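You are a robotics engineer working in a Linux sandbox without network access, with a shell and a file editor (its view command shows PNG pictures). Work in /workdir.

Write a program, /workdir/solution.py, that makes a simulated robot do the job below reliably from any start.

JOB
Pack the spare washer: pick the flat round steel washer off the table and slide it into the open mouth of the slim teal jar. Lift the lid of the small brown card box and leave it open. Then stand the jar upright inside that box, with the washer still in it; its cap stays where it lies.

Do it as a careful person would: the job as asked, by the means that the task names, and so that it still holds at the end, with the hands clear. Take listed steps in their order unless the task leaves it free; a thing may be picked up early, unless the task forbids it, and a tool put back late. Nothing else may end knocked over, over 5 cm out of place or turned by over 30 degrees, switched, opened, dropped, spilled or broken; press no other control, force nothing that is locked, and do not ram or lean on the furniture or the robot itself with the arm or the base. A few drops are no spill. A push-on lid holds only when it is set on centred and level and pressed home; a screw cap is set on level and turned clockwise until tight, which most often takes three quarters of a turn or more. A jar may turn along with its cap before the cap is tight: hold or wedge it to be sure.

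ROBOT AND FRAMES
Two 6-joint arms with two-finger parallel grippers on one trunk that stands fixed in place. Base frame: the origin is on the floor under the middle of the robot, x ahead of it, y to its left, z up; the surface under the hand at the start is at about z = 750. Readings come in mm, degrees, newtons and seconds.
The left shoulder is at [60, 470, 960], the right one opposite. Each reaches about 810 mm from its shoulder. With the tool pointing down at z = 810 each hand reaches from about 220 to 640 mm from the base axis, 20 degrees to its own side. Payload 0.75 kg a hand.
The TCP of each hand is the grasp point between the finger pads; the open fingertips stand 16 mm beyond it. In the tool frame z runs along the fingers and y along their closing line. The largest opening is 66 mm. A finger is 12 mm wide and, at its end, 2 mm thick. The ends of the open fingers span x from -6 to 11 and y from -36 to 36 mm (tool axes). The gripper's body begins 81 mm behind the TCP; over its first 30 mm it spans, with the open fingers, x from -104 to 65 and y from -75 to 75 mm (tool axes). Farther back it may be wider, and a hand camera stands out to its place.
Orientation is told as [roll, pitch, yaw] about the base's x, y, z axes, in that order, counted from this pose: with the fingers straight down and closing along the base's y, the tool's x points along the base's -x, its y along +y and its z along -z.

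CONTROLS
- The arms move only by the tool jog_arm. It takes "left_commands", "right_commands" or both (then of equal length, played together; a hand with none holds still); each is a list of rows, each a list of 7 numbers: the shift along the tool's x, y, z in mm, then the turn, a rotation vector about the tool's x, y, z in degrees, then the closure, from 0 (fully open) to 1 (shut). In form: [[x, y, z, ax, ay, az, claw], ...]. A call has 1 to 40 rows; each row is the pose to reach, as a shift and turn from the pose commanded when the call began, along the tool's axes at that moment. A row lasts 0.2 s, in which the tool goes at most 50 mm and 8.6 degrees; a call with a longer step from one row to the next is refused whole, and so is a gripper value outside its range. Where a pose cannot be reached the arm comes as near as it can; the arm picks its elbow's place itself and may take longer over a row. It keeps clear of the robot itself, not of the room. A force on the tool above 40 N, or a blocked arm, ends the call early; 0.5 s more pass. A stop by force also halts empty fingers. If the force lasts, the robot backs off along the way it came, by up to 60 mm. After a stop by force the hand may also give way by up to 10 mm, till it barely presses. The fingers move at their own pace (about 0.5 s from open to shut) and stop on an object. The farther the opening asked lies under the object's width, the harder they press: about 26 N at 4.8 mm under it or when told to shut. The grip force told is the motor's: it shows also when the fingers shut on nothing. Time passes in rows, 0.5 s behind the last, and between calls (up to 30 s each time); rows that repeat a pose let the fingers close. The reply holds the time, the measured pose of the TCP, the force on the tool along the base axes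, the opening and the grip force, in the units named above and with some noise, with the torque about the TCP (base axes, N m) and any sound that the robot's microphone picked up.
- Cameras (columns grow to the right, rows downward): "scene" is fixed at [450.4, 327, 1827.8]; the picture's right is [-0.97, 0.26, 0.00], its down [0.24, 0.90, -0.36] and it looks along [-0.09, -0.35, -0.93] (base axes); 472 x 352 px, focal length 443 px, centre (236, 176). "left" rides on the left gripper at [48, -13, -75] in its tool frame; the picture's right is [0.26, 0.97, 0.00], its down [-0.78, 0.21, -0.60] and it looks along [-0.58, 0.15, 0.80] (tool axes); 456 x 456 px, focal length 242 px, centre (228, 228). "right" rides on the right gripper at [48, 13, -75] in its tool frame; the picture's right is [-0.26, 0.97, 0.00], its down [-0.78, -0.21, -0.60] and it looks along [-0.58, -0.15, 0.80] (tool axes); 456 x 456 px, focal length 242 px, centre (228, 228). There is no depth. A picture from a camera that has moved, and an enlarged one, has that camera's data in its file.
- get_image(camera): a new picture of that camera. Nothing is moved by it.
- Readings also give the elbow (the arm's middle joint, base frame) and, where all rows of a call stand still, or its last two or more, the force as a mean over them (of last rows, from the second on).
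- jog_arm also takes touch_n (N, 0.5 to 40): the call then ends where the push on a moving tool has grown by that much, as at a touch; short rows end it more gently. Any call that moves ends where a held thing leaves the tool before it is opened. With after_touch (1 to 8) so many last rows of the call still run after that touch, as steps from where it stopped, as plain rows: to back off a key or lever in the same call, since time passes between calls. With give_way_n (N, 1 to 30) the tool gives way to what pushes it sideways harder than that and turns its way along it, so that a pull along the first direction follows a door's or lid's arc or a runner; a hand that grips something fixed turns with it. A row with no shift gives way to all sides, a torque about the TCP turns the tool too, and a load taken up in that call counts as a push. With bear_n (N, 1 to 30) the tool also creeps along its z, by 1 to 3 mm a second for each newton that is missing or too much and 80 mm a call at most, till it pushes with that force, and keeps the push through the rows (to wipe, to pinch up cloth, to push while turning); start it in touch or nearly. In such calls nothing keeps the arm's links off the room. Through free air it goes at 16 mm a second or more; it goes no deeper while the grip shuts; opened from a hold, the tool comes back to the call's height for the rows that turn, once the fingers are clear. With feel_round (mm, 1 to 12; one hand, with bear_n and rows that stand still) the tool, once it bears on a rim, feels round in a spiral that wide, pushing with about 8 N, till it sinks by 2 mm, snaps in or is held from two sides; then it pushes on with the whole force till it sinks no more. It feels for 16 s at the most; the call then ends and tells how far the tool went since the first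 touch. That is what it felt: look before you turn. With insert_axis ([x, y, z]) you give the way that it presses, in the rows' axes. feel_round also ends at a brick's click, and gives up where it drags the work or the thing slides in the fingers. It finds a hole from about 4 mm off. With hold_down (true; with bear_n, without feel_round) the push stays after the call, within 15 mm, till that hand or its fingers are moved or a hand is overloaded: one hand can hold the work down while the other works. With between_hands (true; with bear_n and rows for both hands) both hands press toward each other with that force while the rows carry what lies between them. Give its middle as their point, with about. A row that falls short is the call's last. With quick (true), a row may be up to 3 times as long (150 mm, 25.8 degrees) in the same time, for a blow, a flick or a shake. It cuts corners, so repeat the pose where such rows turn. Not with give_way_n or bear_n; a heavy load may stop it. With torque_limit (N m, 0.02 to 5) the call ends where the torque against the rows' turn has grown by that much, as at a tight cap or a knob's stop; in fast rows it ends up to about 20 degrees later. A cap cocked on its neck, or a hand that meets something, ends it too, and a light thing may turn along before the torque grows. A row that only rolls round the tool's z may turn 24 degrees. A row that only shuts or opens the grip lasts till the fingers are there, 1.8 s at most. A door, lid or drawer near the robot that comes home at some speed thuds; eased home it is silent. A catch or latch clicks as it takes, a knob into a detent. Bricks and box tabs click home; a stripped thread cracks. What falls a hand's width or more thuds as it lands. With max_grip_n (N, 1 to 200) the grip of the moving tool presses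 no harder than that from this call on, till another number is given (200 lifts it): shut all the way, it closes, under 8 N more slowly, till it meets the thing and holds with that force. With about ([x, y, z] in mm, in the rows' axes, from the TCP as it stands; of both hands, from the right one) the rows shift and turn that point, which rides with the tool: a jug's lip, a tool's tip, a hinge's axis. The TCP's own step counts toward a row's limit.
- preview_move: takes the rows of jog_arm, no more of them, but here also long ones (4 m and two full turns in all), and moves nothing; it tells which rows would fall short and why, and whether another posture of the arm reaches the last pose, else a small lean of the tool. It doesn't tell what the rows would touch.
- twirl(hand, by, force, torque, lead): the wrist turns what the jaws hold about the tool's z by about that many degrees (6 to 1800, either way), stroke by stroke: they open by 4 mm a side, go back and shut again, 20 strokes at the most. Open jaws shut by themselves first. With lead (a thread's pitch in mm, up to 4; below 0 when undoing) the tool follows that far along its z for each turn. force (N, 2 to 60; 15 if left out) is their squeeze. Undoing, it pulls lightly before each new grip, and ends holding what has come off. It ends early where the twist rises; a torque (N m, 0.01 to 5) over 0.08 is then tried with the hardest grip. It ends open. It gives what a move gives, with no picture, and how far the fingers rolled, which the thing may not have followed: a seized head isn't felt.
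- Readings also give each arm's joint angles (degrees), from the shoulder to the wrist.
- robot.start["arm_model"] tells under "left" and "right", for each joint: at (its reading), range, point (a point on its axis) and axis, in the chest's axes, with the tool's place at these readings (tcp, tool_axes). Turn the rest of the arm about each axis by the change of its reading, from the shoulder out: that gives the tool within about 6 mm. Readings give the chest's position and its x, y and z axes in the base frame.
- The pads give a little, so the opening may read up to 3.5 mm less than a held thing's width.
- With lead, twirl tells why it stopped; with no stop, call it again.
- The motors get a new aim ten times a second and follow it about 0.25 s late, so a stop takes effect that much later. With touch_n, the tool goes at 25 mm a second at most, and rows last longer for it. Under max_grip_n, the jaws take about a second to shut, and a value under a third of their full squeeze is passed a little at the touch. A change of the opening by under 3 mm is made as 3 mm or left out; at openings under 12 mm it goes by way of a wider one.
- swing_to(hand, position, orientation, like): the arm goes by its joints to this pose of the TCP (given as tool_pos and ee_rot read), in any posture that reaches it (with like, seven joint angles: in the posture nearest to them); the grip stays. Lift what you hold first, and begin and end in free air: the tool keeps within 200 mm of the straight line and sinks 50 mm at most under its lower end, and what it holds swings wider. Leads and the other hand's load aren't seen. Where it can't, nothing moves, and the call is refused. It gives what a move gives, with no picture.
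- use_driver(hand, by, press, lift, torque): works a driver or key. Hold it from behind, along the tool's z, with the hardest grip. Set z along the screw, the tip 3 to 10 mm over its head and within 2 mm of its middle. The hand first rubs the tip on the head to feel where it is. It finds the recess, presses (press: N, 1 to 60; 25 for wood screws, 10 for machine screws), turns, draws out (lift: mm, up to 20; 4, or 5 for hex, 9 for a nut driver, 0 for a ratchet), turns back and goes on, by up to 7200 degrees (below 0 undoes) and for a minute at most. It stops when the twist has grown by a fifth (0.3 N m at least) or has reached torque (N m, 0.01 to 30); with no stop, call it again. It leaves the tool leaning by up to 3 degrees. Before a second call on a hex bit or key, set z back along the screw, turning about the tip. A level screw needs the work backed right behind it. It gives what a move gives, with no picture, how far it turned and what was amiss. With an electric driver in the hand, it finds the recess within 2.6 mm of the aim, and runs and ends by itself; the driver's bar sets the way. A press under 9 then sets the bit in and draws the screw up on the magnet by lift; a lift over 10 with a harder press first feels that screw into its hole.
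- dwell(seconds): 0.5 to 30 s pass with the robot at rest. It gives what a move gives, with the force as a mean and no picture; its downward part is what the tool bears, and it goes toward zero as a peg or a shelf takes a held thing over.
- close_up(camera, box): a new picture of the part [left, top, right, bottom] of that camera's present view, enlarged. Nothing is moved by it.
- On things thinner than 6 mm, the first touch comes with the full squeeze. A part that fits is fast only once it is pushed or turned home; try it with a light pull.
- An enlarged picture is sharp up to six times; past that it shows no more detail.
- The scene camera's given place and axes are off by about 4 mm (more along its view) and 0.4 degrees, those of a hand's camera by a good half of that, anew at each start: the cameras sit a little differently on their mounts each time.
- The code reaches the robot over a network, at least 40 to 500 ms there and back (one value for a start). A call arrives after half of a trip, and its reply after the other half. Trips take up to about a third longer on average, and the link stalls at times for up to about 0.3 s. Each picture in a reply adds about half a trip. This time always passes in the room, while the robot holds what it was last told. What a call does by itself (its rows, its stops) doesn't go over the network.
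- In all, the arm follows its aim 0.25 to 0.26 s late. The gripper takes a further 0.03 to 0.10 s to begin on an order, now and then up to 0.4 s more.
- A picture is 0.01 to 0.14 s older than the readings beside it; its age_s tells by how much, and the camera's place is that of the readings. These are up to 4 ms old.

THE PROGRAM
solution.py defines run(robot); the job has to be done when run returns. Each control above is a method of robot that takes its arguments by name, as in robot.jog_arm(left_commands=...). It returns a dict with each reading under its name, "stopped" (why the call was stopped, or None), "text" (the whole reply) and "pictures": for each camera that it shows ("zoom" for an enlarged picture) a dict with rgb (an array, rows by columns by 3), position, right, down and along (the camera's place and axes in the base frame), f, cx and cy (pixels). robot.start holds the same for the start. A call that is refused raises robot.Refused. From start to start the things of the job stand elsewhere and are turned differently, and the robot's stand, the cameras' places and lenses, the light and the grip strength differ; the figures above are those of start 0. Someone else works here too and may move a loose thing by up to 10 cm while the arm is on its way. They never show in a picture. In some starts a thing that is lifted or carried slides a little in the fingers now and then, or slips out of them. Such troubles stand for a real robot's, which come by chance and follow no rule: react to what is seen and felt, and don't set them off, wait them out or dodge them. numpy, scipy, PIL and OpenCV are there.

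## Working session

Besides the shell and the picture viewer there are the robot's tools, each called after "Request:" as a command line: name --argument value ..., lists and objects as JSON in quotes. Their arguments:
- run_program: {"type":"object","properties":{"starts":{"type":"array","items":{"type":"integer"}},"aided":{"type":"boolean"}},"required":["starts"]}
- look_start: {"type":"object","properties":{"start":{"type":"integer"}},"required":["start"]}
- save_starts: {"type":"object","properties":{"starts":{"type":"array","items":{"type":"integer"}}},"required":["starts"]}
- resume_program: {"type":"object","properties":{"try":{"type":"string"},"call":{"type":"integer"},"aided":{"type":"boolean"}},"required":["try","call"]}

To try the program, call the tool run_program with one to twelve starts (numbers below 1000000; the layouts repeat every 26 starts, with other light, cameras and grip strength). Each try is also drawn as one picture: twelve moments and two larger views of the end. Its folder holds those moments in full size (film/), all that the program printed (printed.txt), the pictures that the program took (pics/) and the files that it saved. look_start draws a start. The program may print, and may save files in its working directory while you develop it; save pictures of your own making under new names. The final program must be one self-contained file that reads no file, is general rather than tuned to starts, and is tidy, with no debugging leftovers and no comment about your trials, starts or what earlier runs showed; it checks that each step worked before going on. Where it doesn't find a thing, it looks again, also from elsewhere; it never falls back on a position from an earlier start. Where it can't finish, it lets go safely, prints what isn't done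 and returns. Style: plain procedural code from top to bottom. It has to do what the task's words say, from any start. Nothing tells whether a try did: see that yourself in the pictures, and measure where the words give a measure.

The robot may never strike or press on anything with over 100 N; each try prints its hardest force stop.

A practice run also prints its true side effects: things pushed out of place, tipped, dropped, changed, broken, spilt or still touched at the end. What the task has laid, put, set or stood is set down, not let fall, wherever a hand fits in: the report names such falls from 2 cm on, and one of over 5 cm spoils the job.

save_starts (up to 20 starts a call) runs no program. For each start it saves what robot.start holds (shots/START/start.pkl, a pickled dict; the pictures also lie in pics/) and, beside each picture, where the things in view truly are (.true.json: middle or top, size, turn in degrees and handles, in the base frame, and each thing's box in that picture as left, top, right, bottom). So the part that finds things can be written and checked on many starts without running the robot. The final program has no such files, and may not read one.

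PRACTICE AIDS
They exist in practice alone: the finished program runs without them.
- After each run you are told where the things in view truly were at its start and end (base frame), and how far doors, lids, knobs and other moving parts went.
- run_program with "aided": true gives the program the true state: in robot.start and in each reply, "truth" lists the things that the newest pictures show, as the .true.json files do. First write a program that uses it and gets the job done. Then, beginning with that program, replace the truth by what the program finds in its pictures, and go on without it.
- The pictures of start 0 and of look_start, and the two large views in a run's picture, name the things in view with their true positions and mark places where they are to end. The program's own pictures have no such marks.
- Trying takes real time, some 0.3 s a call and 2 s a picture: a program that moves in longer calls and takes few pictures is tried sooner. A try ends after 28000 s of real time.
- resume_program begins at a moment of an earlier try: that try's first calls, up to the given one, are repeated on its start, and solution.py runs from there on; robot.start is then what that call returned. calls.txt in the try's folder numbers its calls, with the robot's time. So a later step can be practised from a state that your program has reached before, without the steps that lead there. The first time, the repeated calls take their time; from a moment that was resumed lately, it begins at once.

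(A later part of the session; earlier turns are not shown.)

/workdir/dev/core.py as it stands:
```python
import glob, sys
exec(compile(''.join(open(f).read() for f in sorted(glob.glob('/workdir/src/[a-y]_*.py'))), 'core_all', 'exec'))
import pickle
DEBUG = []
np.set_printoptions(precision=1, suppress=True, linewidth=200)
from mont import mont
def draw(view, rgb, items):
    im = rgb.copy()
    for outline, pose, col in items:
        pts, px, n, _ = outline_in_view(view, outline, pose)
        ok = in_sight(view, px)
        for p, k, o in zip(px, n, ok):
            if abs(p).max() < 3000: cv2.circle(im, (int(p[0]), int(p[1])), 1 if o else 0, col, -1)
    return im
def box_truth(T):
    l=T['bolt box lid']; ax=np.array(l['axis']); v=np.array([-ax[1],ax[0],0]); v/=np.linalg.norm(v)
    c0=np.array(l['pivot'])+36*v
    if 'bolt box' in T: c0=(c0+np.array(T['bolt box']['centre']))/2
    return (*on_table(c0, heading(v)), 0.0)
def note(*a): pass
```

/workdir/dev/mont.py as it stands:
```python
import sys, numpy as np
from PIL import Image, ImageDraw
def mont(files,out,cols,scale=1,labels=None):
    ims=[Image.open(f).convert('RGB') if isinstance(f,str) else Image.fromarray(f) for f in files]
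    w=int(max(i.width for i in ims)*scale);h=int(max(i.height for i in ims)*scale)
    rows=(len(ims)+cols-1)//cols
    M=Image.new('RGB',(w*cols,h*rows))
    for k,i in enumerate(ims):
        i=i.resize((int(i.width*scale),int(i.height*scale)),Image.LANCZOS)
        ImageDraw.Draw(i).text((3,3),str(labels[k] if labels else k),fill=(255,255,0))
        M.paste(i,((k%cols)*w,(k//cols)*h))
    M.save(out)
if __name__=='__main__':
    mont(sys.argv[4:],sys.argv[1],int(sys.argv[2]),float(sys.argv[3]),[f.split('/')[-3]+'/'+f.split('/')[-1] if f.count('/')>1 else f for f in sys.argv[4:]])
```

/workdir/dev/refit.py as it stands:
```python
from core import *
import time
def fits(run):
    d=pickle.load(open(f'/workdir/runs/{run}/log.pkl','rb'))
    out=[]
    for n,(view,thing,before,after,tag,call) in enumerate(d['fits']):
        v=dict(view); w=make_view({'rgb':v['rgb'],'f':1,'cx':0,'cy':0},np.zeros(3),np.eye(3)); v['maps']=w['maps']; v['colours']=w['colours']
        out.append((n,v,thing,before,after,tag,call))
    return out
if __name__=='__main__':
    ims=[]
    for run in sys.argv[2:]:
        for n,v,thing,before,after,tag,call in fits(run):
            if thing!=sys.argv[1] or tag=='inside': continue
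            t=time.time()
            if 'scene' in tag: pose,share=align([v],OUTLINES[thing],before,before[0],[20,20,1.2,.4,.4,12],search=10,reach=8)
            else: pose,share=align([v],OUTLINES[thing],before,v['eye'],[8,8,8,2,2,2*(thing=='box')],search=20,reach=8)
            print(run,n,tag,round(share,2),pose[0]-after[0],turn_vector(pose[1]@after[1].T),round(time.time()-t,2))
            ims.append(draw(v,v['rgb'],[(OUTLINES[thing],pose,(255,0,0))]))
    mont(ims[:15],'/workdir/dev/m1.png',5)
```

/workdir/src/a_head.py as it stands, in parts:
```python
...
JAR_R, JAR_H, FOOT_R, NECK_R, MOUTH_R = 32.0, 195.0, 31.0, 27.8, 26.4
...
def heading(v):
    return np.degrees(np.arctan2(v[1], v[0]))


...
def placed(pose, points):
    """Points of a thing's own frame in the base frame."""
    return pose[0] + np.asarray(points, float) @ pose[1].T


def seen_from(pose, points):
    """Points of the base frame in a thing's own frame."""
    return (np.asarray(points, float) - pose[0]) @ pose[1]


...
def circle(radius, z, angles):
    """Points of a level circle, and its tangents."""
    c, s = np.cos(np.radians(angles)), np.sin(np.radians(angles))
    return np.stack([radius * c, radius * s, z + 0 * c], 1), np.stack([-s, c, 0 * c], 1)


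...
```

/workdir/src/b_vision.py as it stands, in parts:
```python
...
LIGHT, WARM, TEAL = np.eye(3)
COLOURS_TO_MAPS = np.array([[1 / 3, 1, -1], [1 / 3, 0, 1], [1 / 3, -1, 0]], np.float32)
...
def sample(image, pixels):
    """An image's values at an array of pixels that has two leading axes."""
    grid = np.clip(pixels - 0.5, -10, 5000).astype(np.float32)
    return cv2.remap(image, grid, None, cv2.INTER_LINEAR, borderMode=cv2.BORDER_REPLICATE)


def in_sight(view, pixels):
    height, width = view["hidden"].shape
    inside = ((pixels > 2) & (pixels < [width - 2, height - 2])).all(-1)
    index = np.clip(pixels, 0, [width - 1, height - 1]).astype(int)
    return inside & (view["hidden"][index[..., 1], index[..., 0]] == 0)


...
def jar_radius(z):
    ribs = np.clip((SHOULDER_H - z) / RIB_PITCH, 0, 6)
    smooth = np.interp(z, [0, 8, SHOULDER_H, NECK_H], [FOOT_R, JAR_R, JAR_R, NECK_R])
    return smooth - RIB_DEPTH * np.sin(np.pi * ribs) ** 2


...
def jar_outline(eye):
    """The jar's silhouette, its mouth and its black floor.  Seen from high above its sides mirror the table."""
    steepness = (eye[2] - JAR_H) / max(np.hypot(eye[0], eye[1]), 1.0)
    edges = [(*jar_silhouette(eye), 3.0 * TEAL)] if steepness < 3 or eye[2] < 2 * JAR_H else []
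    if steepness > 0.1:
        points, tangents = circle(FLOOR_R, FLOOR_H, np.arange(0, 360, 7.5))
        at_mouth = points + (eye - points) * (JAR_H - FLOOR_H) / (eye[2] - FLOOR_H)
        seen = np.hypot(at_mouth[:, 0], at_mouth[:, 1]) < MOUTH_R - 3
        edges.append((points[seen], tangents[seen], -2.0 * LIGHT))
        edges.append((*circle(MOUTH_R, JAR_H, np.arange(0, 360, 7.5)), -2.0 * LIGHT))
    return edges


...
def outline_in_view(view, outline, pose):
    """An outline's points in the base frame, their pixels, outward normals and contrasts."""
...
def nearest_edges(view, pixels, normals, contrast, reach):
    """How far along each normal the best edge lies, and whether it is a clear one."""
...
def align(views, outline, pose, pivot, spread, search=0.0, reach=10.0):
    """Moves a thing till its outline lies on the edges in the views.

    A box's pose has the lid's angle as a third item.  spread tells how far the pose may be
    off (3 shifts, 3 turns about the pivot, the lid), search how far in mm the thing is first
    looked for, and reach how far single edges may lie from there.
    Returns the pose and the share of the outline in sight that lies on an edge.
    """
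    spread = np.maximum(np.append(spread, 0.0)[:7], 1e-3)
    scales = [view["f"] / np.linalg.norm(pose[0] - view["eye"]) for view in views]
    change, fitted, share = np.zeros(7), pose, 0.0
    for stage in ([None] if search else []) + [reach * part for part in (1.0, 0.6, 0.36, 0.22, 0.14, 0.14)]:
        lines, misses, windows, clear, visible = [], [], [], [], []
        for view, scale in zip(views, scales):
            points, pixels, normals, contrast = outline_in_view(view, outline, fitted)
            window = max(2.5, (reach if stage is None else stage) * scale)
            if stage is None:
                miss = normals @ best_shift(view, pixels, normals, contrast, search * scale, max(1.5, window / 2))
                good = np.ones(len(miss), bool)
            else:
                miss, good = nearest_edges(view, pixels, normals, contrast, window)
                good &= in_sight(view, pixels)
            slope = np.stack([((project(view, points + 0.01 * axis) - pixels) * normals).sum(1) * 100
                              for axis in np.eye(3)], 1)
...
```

```bash
cd /workdir/dev && cat > t_v.py <<'EOF'
from refit import *
ims=[]
for run,ns in (('015_start10',(25,27,35)),('015_start3',(24,25,8))):
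    for n,v,thing,before,after,tag,call in fits(run):
        if n in ns:
            pose,share=align([v],jar_outline,after,placed(after,[0,0,150]),[3,3,3,1,1,0],0,4)
            pts,px,nr,con=outline_in_view(v,jar_outline,pose)
            sc=v['f']/((pts-v['eye'])@v['axes'][2])
            m,g=nearest_edges(v,px,nr,con,max(2.5,1.12*v['f']/np.linalg.norm(pose[0]-v['eye'])))
            im=cv2.resize(v['rgb'],None,fx=1.4,fy=1.4,interpolation=cv2.INTER_CUBIC)
            for p,k,mm,gg in zip(px,nr,m,g):
                cv2.circle(im,tuple(int(a) for a in p*1.4),1,(0,255,0) if gg and abs(mm)<1.4 else (255,0,0) if gg else (0,0,255),-1)
            ims.append(im)
cv2.imwrite('m1.png',np.vstack([np.hstack(ims[:3]),np.hstack(ims[3:])])[...,::-1])
EOF
python3 t_v.py
```

```text
(no output)
```

View /workdir/dev/m1.png

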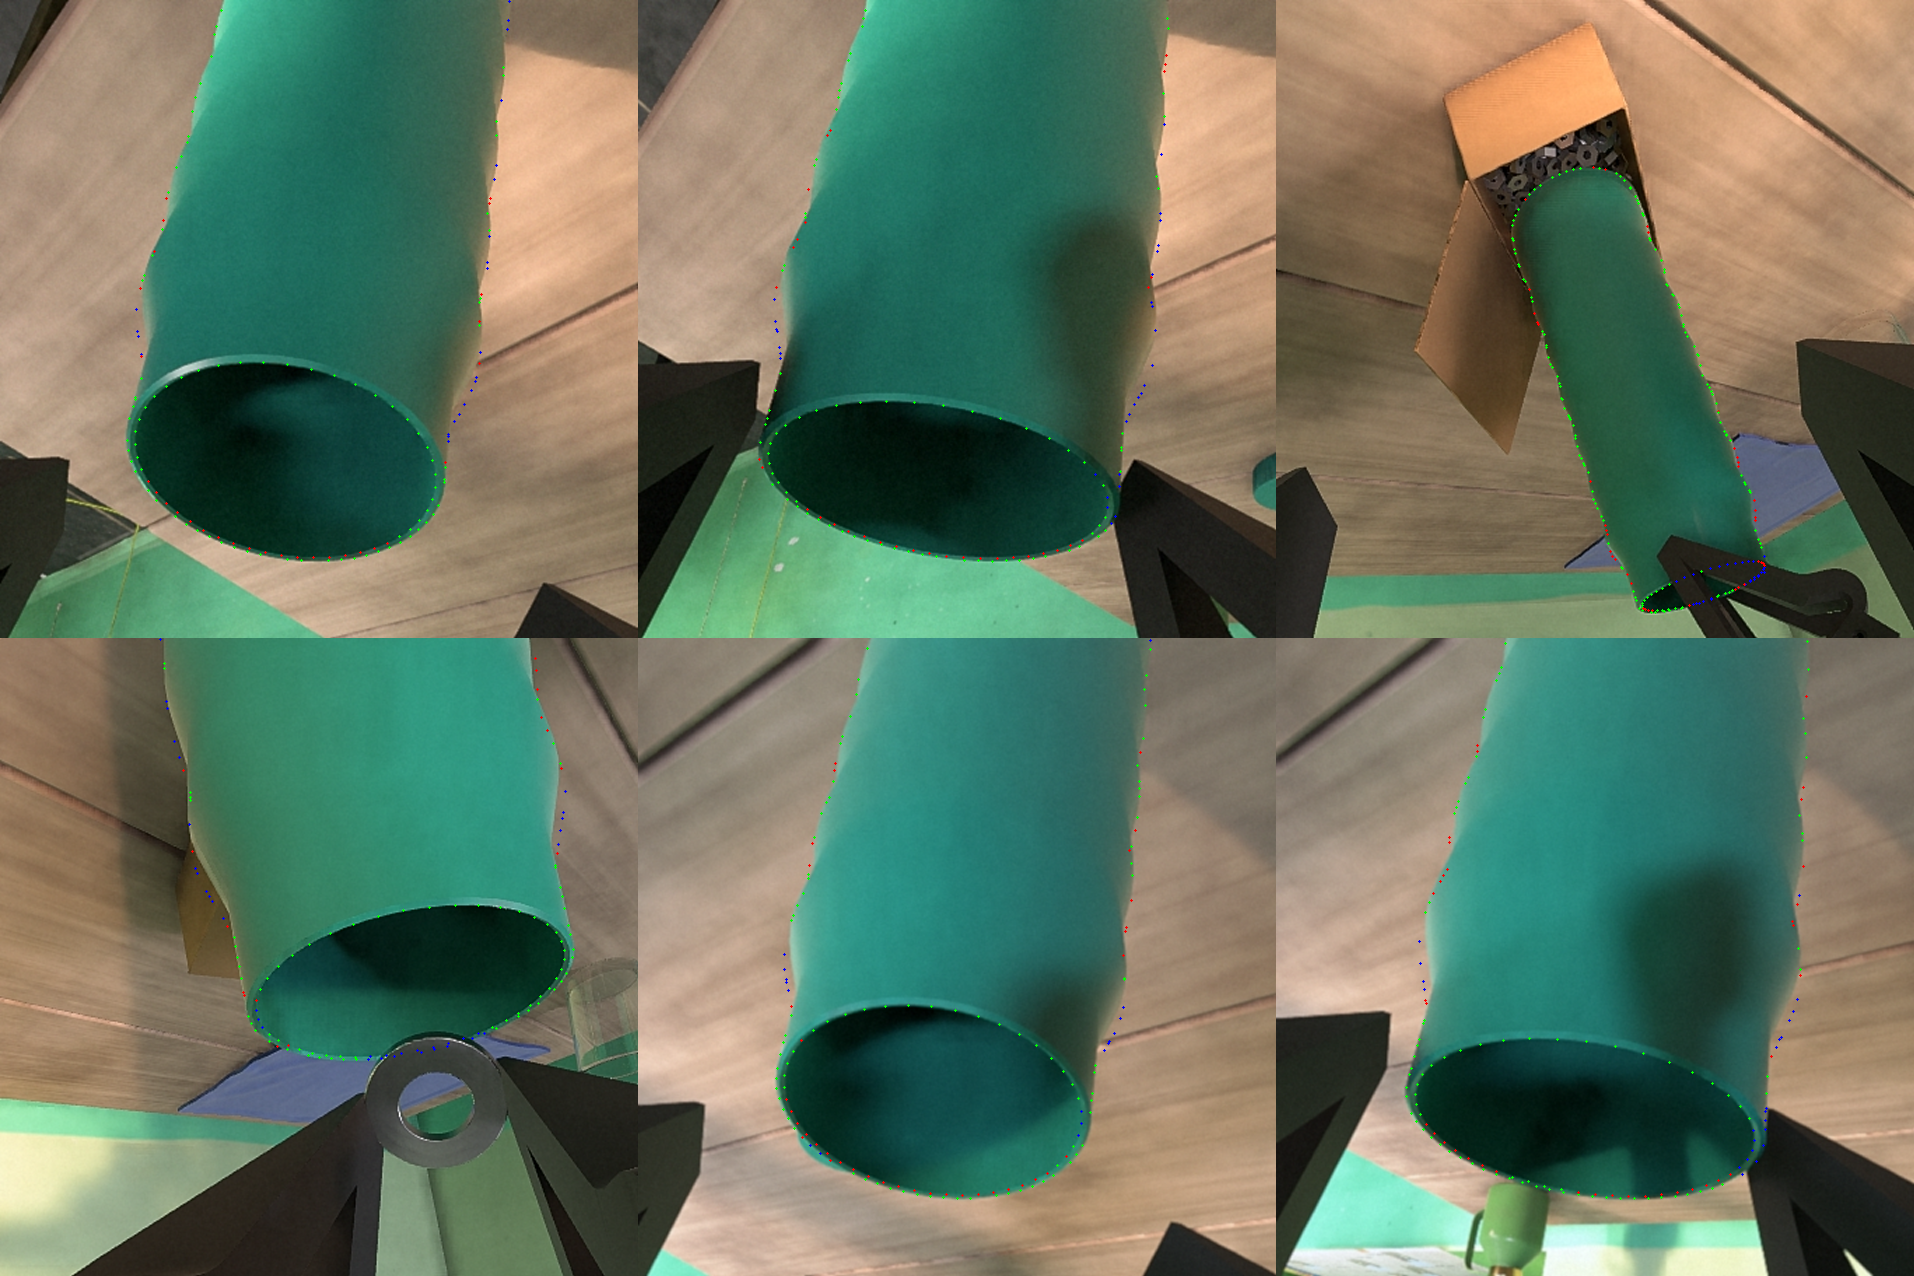

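```bash
cd /workdir && python3 - <<'EOF'
import re
p='src/b_vision.py'; s=open(p).read()
s=s.replace('''        edges.append((*circle(MOUTH_R, JAR_H, np.arange(0, 360, 7.5)), -2.0 * LIGHT))
''','''        clear = 180 if steepness > 2.5 else 100
        edges.append((*circle(MOUTH_R, JAR_H, heading(eye) + np.arange(-clear, clear, 6.0)), -2.0 * LIGHT))
''')
s=s.replace('''    scales = [view["f"] / np.linalg.norm(pose[0] - view["eye"]) for view in views]
''','')
s=s.replace('''        for view, scale in zip(views, scales):
            points, pixels, normals, contrast = outline_in_view(view, outline, fitted)
''','''        for view in views:
            points, pixels, normals, contrast = outline_in_view(view, outline, fitted)
            scale = view["f"] / np.percentile(np.linalg.norm(points - view["eye"], axis=1), 35)
''')
open(p,'w').write(s)
EOF
cd dev && cat > t_prof3.py <<'EOF'
from refit import *
import core
G=core.__dict__
V=[(run,n,v,after,tag) for run in ['015_start10','015_start3'] for n,v,thing,before,after,tag,call in fits(run) if thing=='jar' and tag!='inside' and 'scene' not in tag]
def resid(sel):
    Z=[];M=[];S=[]
    for run,n,v,after,tag in V:
        if not sel(tag,seen_from(after,v['eye'])): continue
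        pose,share=align([v],jar_outline,after,placed(after,[0,0,150]),[3,3,3,1,1,0],0,5)
        eye=seen_from(pose,v['eye'])
        pts,px,nr,con=outline_in_view(v,jar_outline,pose)
        sc=v['f']/((pts-v['eye'])@v['axes'][2])
        off=np.arange(-8,8.01,.125)
        prof=sample(v['colours'],px[:,None]+nr[:,None]*off[:,None]); prof=prof/prof.mean(1,keepdims=True)@COLOURS_TO_MAPS
        d=prof[:,:-16]-prof[:,16:]; o=off[8:-8]; e=np.linalg.norm(d*[.6,1,1],axis=-1)*(abs(o)<2*sc[:,None])
        m=o[np.argmax(e,1)]/sc
        loc=seen_from(pose,pts); side=abs((loc[:,0]*eye[1]-loc[:,1]*eye[0])/np.hypot(*eye[:2]))>22
        g=in_sight(v,px)&(con[:,2]>0)&side&(e.max(1)>.05)
        Z+=list(loc[g,2]);M+=list(m[g]);S.append(share)
    Z,M=np.array(Z),np.array(M)
    print(np.round(S,2).tolist())
    print(' '.join('%d:%.1f(%.1f)'%(z+1,np.median(M[(Z>=z)&(Z<z+2)]),jar_radius(z+1)) for z in range(0,195,2) if ((Z>=z)&(Z<z+2)).sum()>2))
if __name__=='__main__':
    exec(sys.argv[1] if len(sys.argv)>1 else '',G)
    resid(lambda t,e:'fix' in t and np.hypot(*e[:2])>50)
    resid(lambda t,e:'watch' in t)
EOF
python3 t_prof3.py
```

```text
[0.91, 0.82, 0.81, 0.74, 0.73, 0.74, 0.83, 0.67, 0.67, 0.81, 0.72, 0.75]
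43:0.0(32.0) 45:0.0(31.9) 67:0.1(31.9) 69:-0.1(32.0) 71:-0.2(31.9) 91:0.0(31.9) 93:0.0(32.0) 95:-0.2(31.9) 97:0.2(31.7) 117:0.1(31.9) 119:-0.1(32.0) 121:-0.6(31.9) 141:0.2(31.9) 143:-0.1(32.0) 145:-0.5(31.9) 147:-0.6(31.7) 149:-0.1(31.4) 151:0.7(31.0) 161:0.5(31.0) 163:0.5(31.4) 165:0.3(31.7) 167:-0.1(31.9) 169:-1.2(31.8) 171:-1.5(31.1) 173:-1.2(30.4) 175:-1.0(29.6) 177:-0.6(28.9) 183:0.1(27.8) 185:0.1(27.8) 187:-0.0(27.8) 189:0.0(27.8) 191:-0.1(27.8) 193:0.0(27.8) 195:0.0(27.8)
[0.72, 0.7, 0.74, 0.65, 0.66, 0.65, 0.86, 0.88, 0.89, 0.9, 0.91, 0.9, 0.91, 0.89, 0.88, 0.9, 0.9, 0.87, 0.97, 0.98]
1:0.1(31.1) 3:0.3(31.4) 5:1.1(31.6) 7:0.8(31.9) 9:0.8(32.0) 11:0.0(32.0) 13:0.3(32.0) 15:0.9(32.0) 17:1.8(32.0) 19:0.3(32.0) 21:0.3(31.9) 23:0.4(31.6) 25:0.6(31.2) 27:0.4(30.8) 29:0.3(30.6) 31:0.1(30.5) 33:0.2(30.6) 35:0.2(30.8) 37:0.2(31.2) 39:0.2(31.6) 41:0.1(31.9) 43:0.0(32.0) 45:0.0(31.9) 47:-0.1(31.7) 49:0.1(31.4) 51:0.1(31.0) 53:0.2(30.7) 55:0.3(30.5) 57:0.2(30.5) 59:0.5(30.7) 61:0.4(31.0) 63:0.2(31.4) 65:0.2(31.7) 67:0.3(31.9) 69:0.2(32.0) 71:0.0(31.9) 73:0.0(31.6) 75:0.0(31.2) 77:0.0(30.8) 79:0.2(30.6) 81:0.2(30.5) 83:0.3(30.6) 85:0.4(30.8) 87:0.0(31.2) 89:0.0(31.6) 91:0.0(31.9) 93:-0.0(32.0) 95:-0.3(31.9) 97:0.0(31.7) 99:-0.3(31.4) 101:0.0(31.0) 103:0.0(30.7) 105:0.2(30.5) 107:0.3(30.5) 109:0.1(30.7) 111:0.2(31.0) 113:0.0(31.4) 115:0.0(31.7) 117:-0.1(31.9) 119:-0.3(32.0) 121:-0.4(31.9) 123:-0.3(31.6) 125:-0.0(31.2) 127:0.1(30.8) 129:0.1(30.6) 131:0.3(30.5) 133:0.2(30.6) 135:0.2(30.8) 137:0.2(31.2) 139:-0.1(31.6) 141:-0.0(31.9) 143:-0.2(32.0) 145:-0.2(31.9) 147:-0.2(31.7) 149:-0.2(31.4) 151:0.0(31.0) 153:0.1(30.7) 155:0.2(30.5) 157:0.1(30.5) 159:0.4(30.7) 161:0.3(31.0) 163:0.0(31.4) 165:-0.0(31.7) 167:-0.2(31.9) 169:-0.3(31.8) 171:-0.3(31.1) 173:-0.1(30.4) 175:-0.2(29.6) 177:0.0(28.9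) 179:0.2(28.2) 181:0.3(27.8) 183:0.3(27.8) 185:0.2(27.8) 187:0.2(27.8) 189:0.3(27.8) 191:0.0(27.8) 193:0.1(27.8) 195:0.5(27.8)
```

```bash
cd /workdir/dev && python3 t_prof3.py "SHOULDER_H, NECK_H, RIB_PITCH, RIB_DEPTH = 165.8, 179.4, 24.4, 1.3"
```

```text
[0.92, 0.86, 0.86, 0.8, 0.76, 0.78, 0.85, 0.72, 0.73, 0.89, 0.81, 0.83]
45:0.1(32.0) 67:0.1(32.0) 69:-0.1(32.0) 91:0.1(31.9) 93:0.1(32.0) 95:-0.1(31.9) 115:0.0(31.9) 117:0.0(32.0) 119:-0.2(31.9) 121:-0.2(31.7) 139:0.1(31.9) 141:0.0(32.0) 143:-0.2(31.9) 145:-0.4(31.7) 147:-0.3(31.4) 149:0.2(31.1) 161:0.1(31.6) 163:0.0(31.8) 165:-0.2(32.0) 167:-0.6(31.6) 169:-0.8(31.0) 171:-1.0(30.4) 173:-0.7(29.8) 175:-0.3(29.2) 177:0.0(28.5) 183:0.2(27.8) 185:0.1(27.8) 187:0.1(27.8) 189:0.0(27.8) 191:-0.0(27.8) 193:0.1(27.8) 195:0.0(27.8)
[0.68, 0.71, 0.76, 0.71, 0.73, 0.73, 0.91, 0.88, 0.89, 0.89, 0.92, 0.92, 0.9, 0.9, 0.86, 0.89, 0.86, 0.88, 0.97, 1.0]
1:0.1(31.1) 3:1.0(31.4) 5:0.6(31.6) 7:1.0(31.9) 9:0.9(32.0) 11:0.3(32.0) 13:0.4(32.0) 15:1.2(32.0) 17:0.4(32.0) 19:0.4(32.0) 21:0.1(31.9) 23:0.4(31.7) 25:0.3(31.4) 27:0.0(31.1) 29:0.0(30.8) 31:0.2(30.7) 33:0.2(30.7) 35:0.2(30.9) 37:-0.1(31.2) 39:0.3(31.6) 41:0.1(31.8) 43:0.2(32.0) 45:-0.2(32.0) 47:0.0(31.8) 49:-0.2(31.5) 51:-0.1(31.2) 53:-0.2(30.9) 55:-0.1(30.7) 57:0.0(30.7) 59:0.3(30.9) 61:0.3(31.2) 63:0.2(31.5) 65:0.1(31.8) 67:0.3(32.0) 69:-0.0(32.0) 71:-0.1(31.8) 73:0.0(31.6) 75:-0.2(31.2) 77:0.1(30.9) 79:0.0(30.7) 81:0.0(30.7) 83:0.1(30.8) 85:0.2(31.1) 87:0.0(31.4) 89:0.0(31.7) 91:0.0(31.9) 93:-0.2(32.0) 95:-0.3(31.9) 97:-0.2(31.6) 99:-0.2(31.3) 101:0.0(31.0) 103:-0.1(30.8) 105:-0.2(30.7) 107:0.0(30.8) 109:-0.3(31.0) 111:-0.0(31.4) 113:-0.1(31.7) 115:-0.2(31.9) 117:0.0(32.0) 119:-0.1(31.9) 121:-0.3(31.7) 123:-0.1(31.4) 125:-0.1(31.0) 127:0.0(30.8) 129:0.0(30.7) 131:-0.1(30.8) 133:0.1(31.0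) 135:-0.1(31.3) 137:-0.2(31.6) 139:-0.2(31.9) 141:-0.1(32.0) 143:-0.1(31.9) 145:0.0(31.7) 147:0.0(31.4) 149:0.0(31.1) 151:0.1(30.8) 153:0.0(30.7) 155:-0.1(30.7) 157:-0.1(30.9) 159:-0.1(31.2) 161:-0.2(31.6) 163:-0.3(31.8) 165:-0.1(32.0) 167:0.3(31.6) 169:0.4(31.0) 171:0.2(30.4) 173:0.3(29.8) 175:0.3(29.2) 177:0.2(28.5) 179:0.2(27.9) 181:0.2(27.8) 183:0.2(27.8) 185:0.2(27.8) 187:0.3(27.8) 189:0.3(27.8) 191:0.0(27.8) 193:0.2(27.8) 195:0.7(27.8)
```

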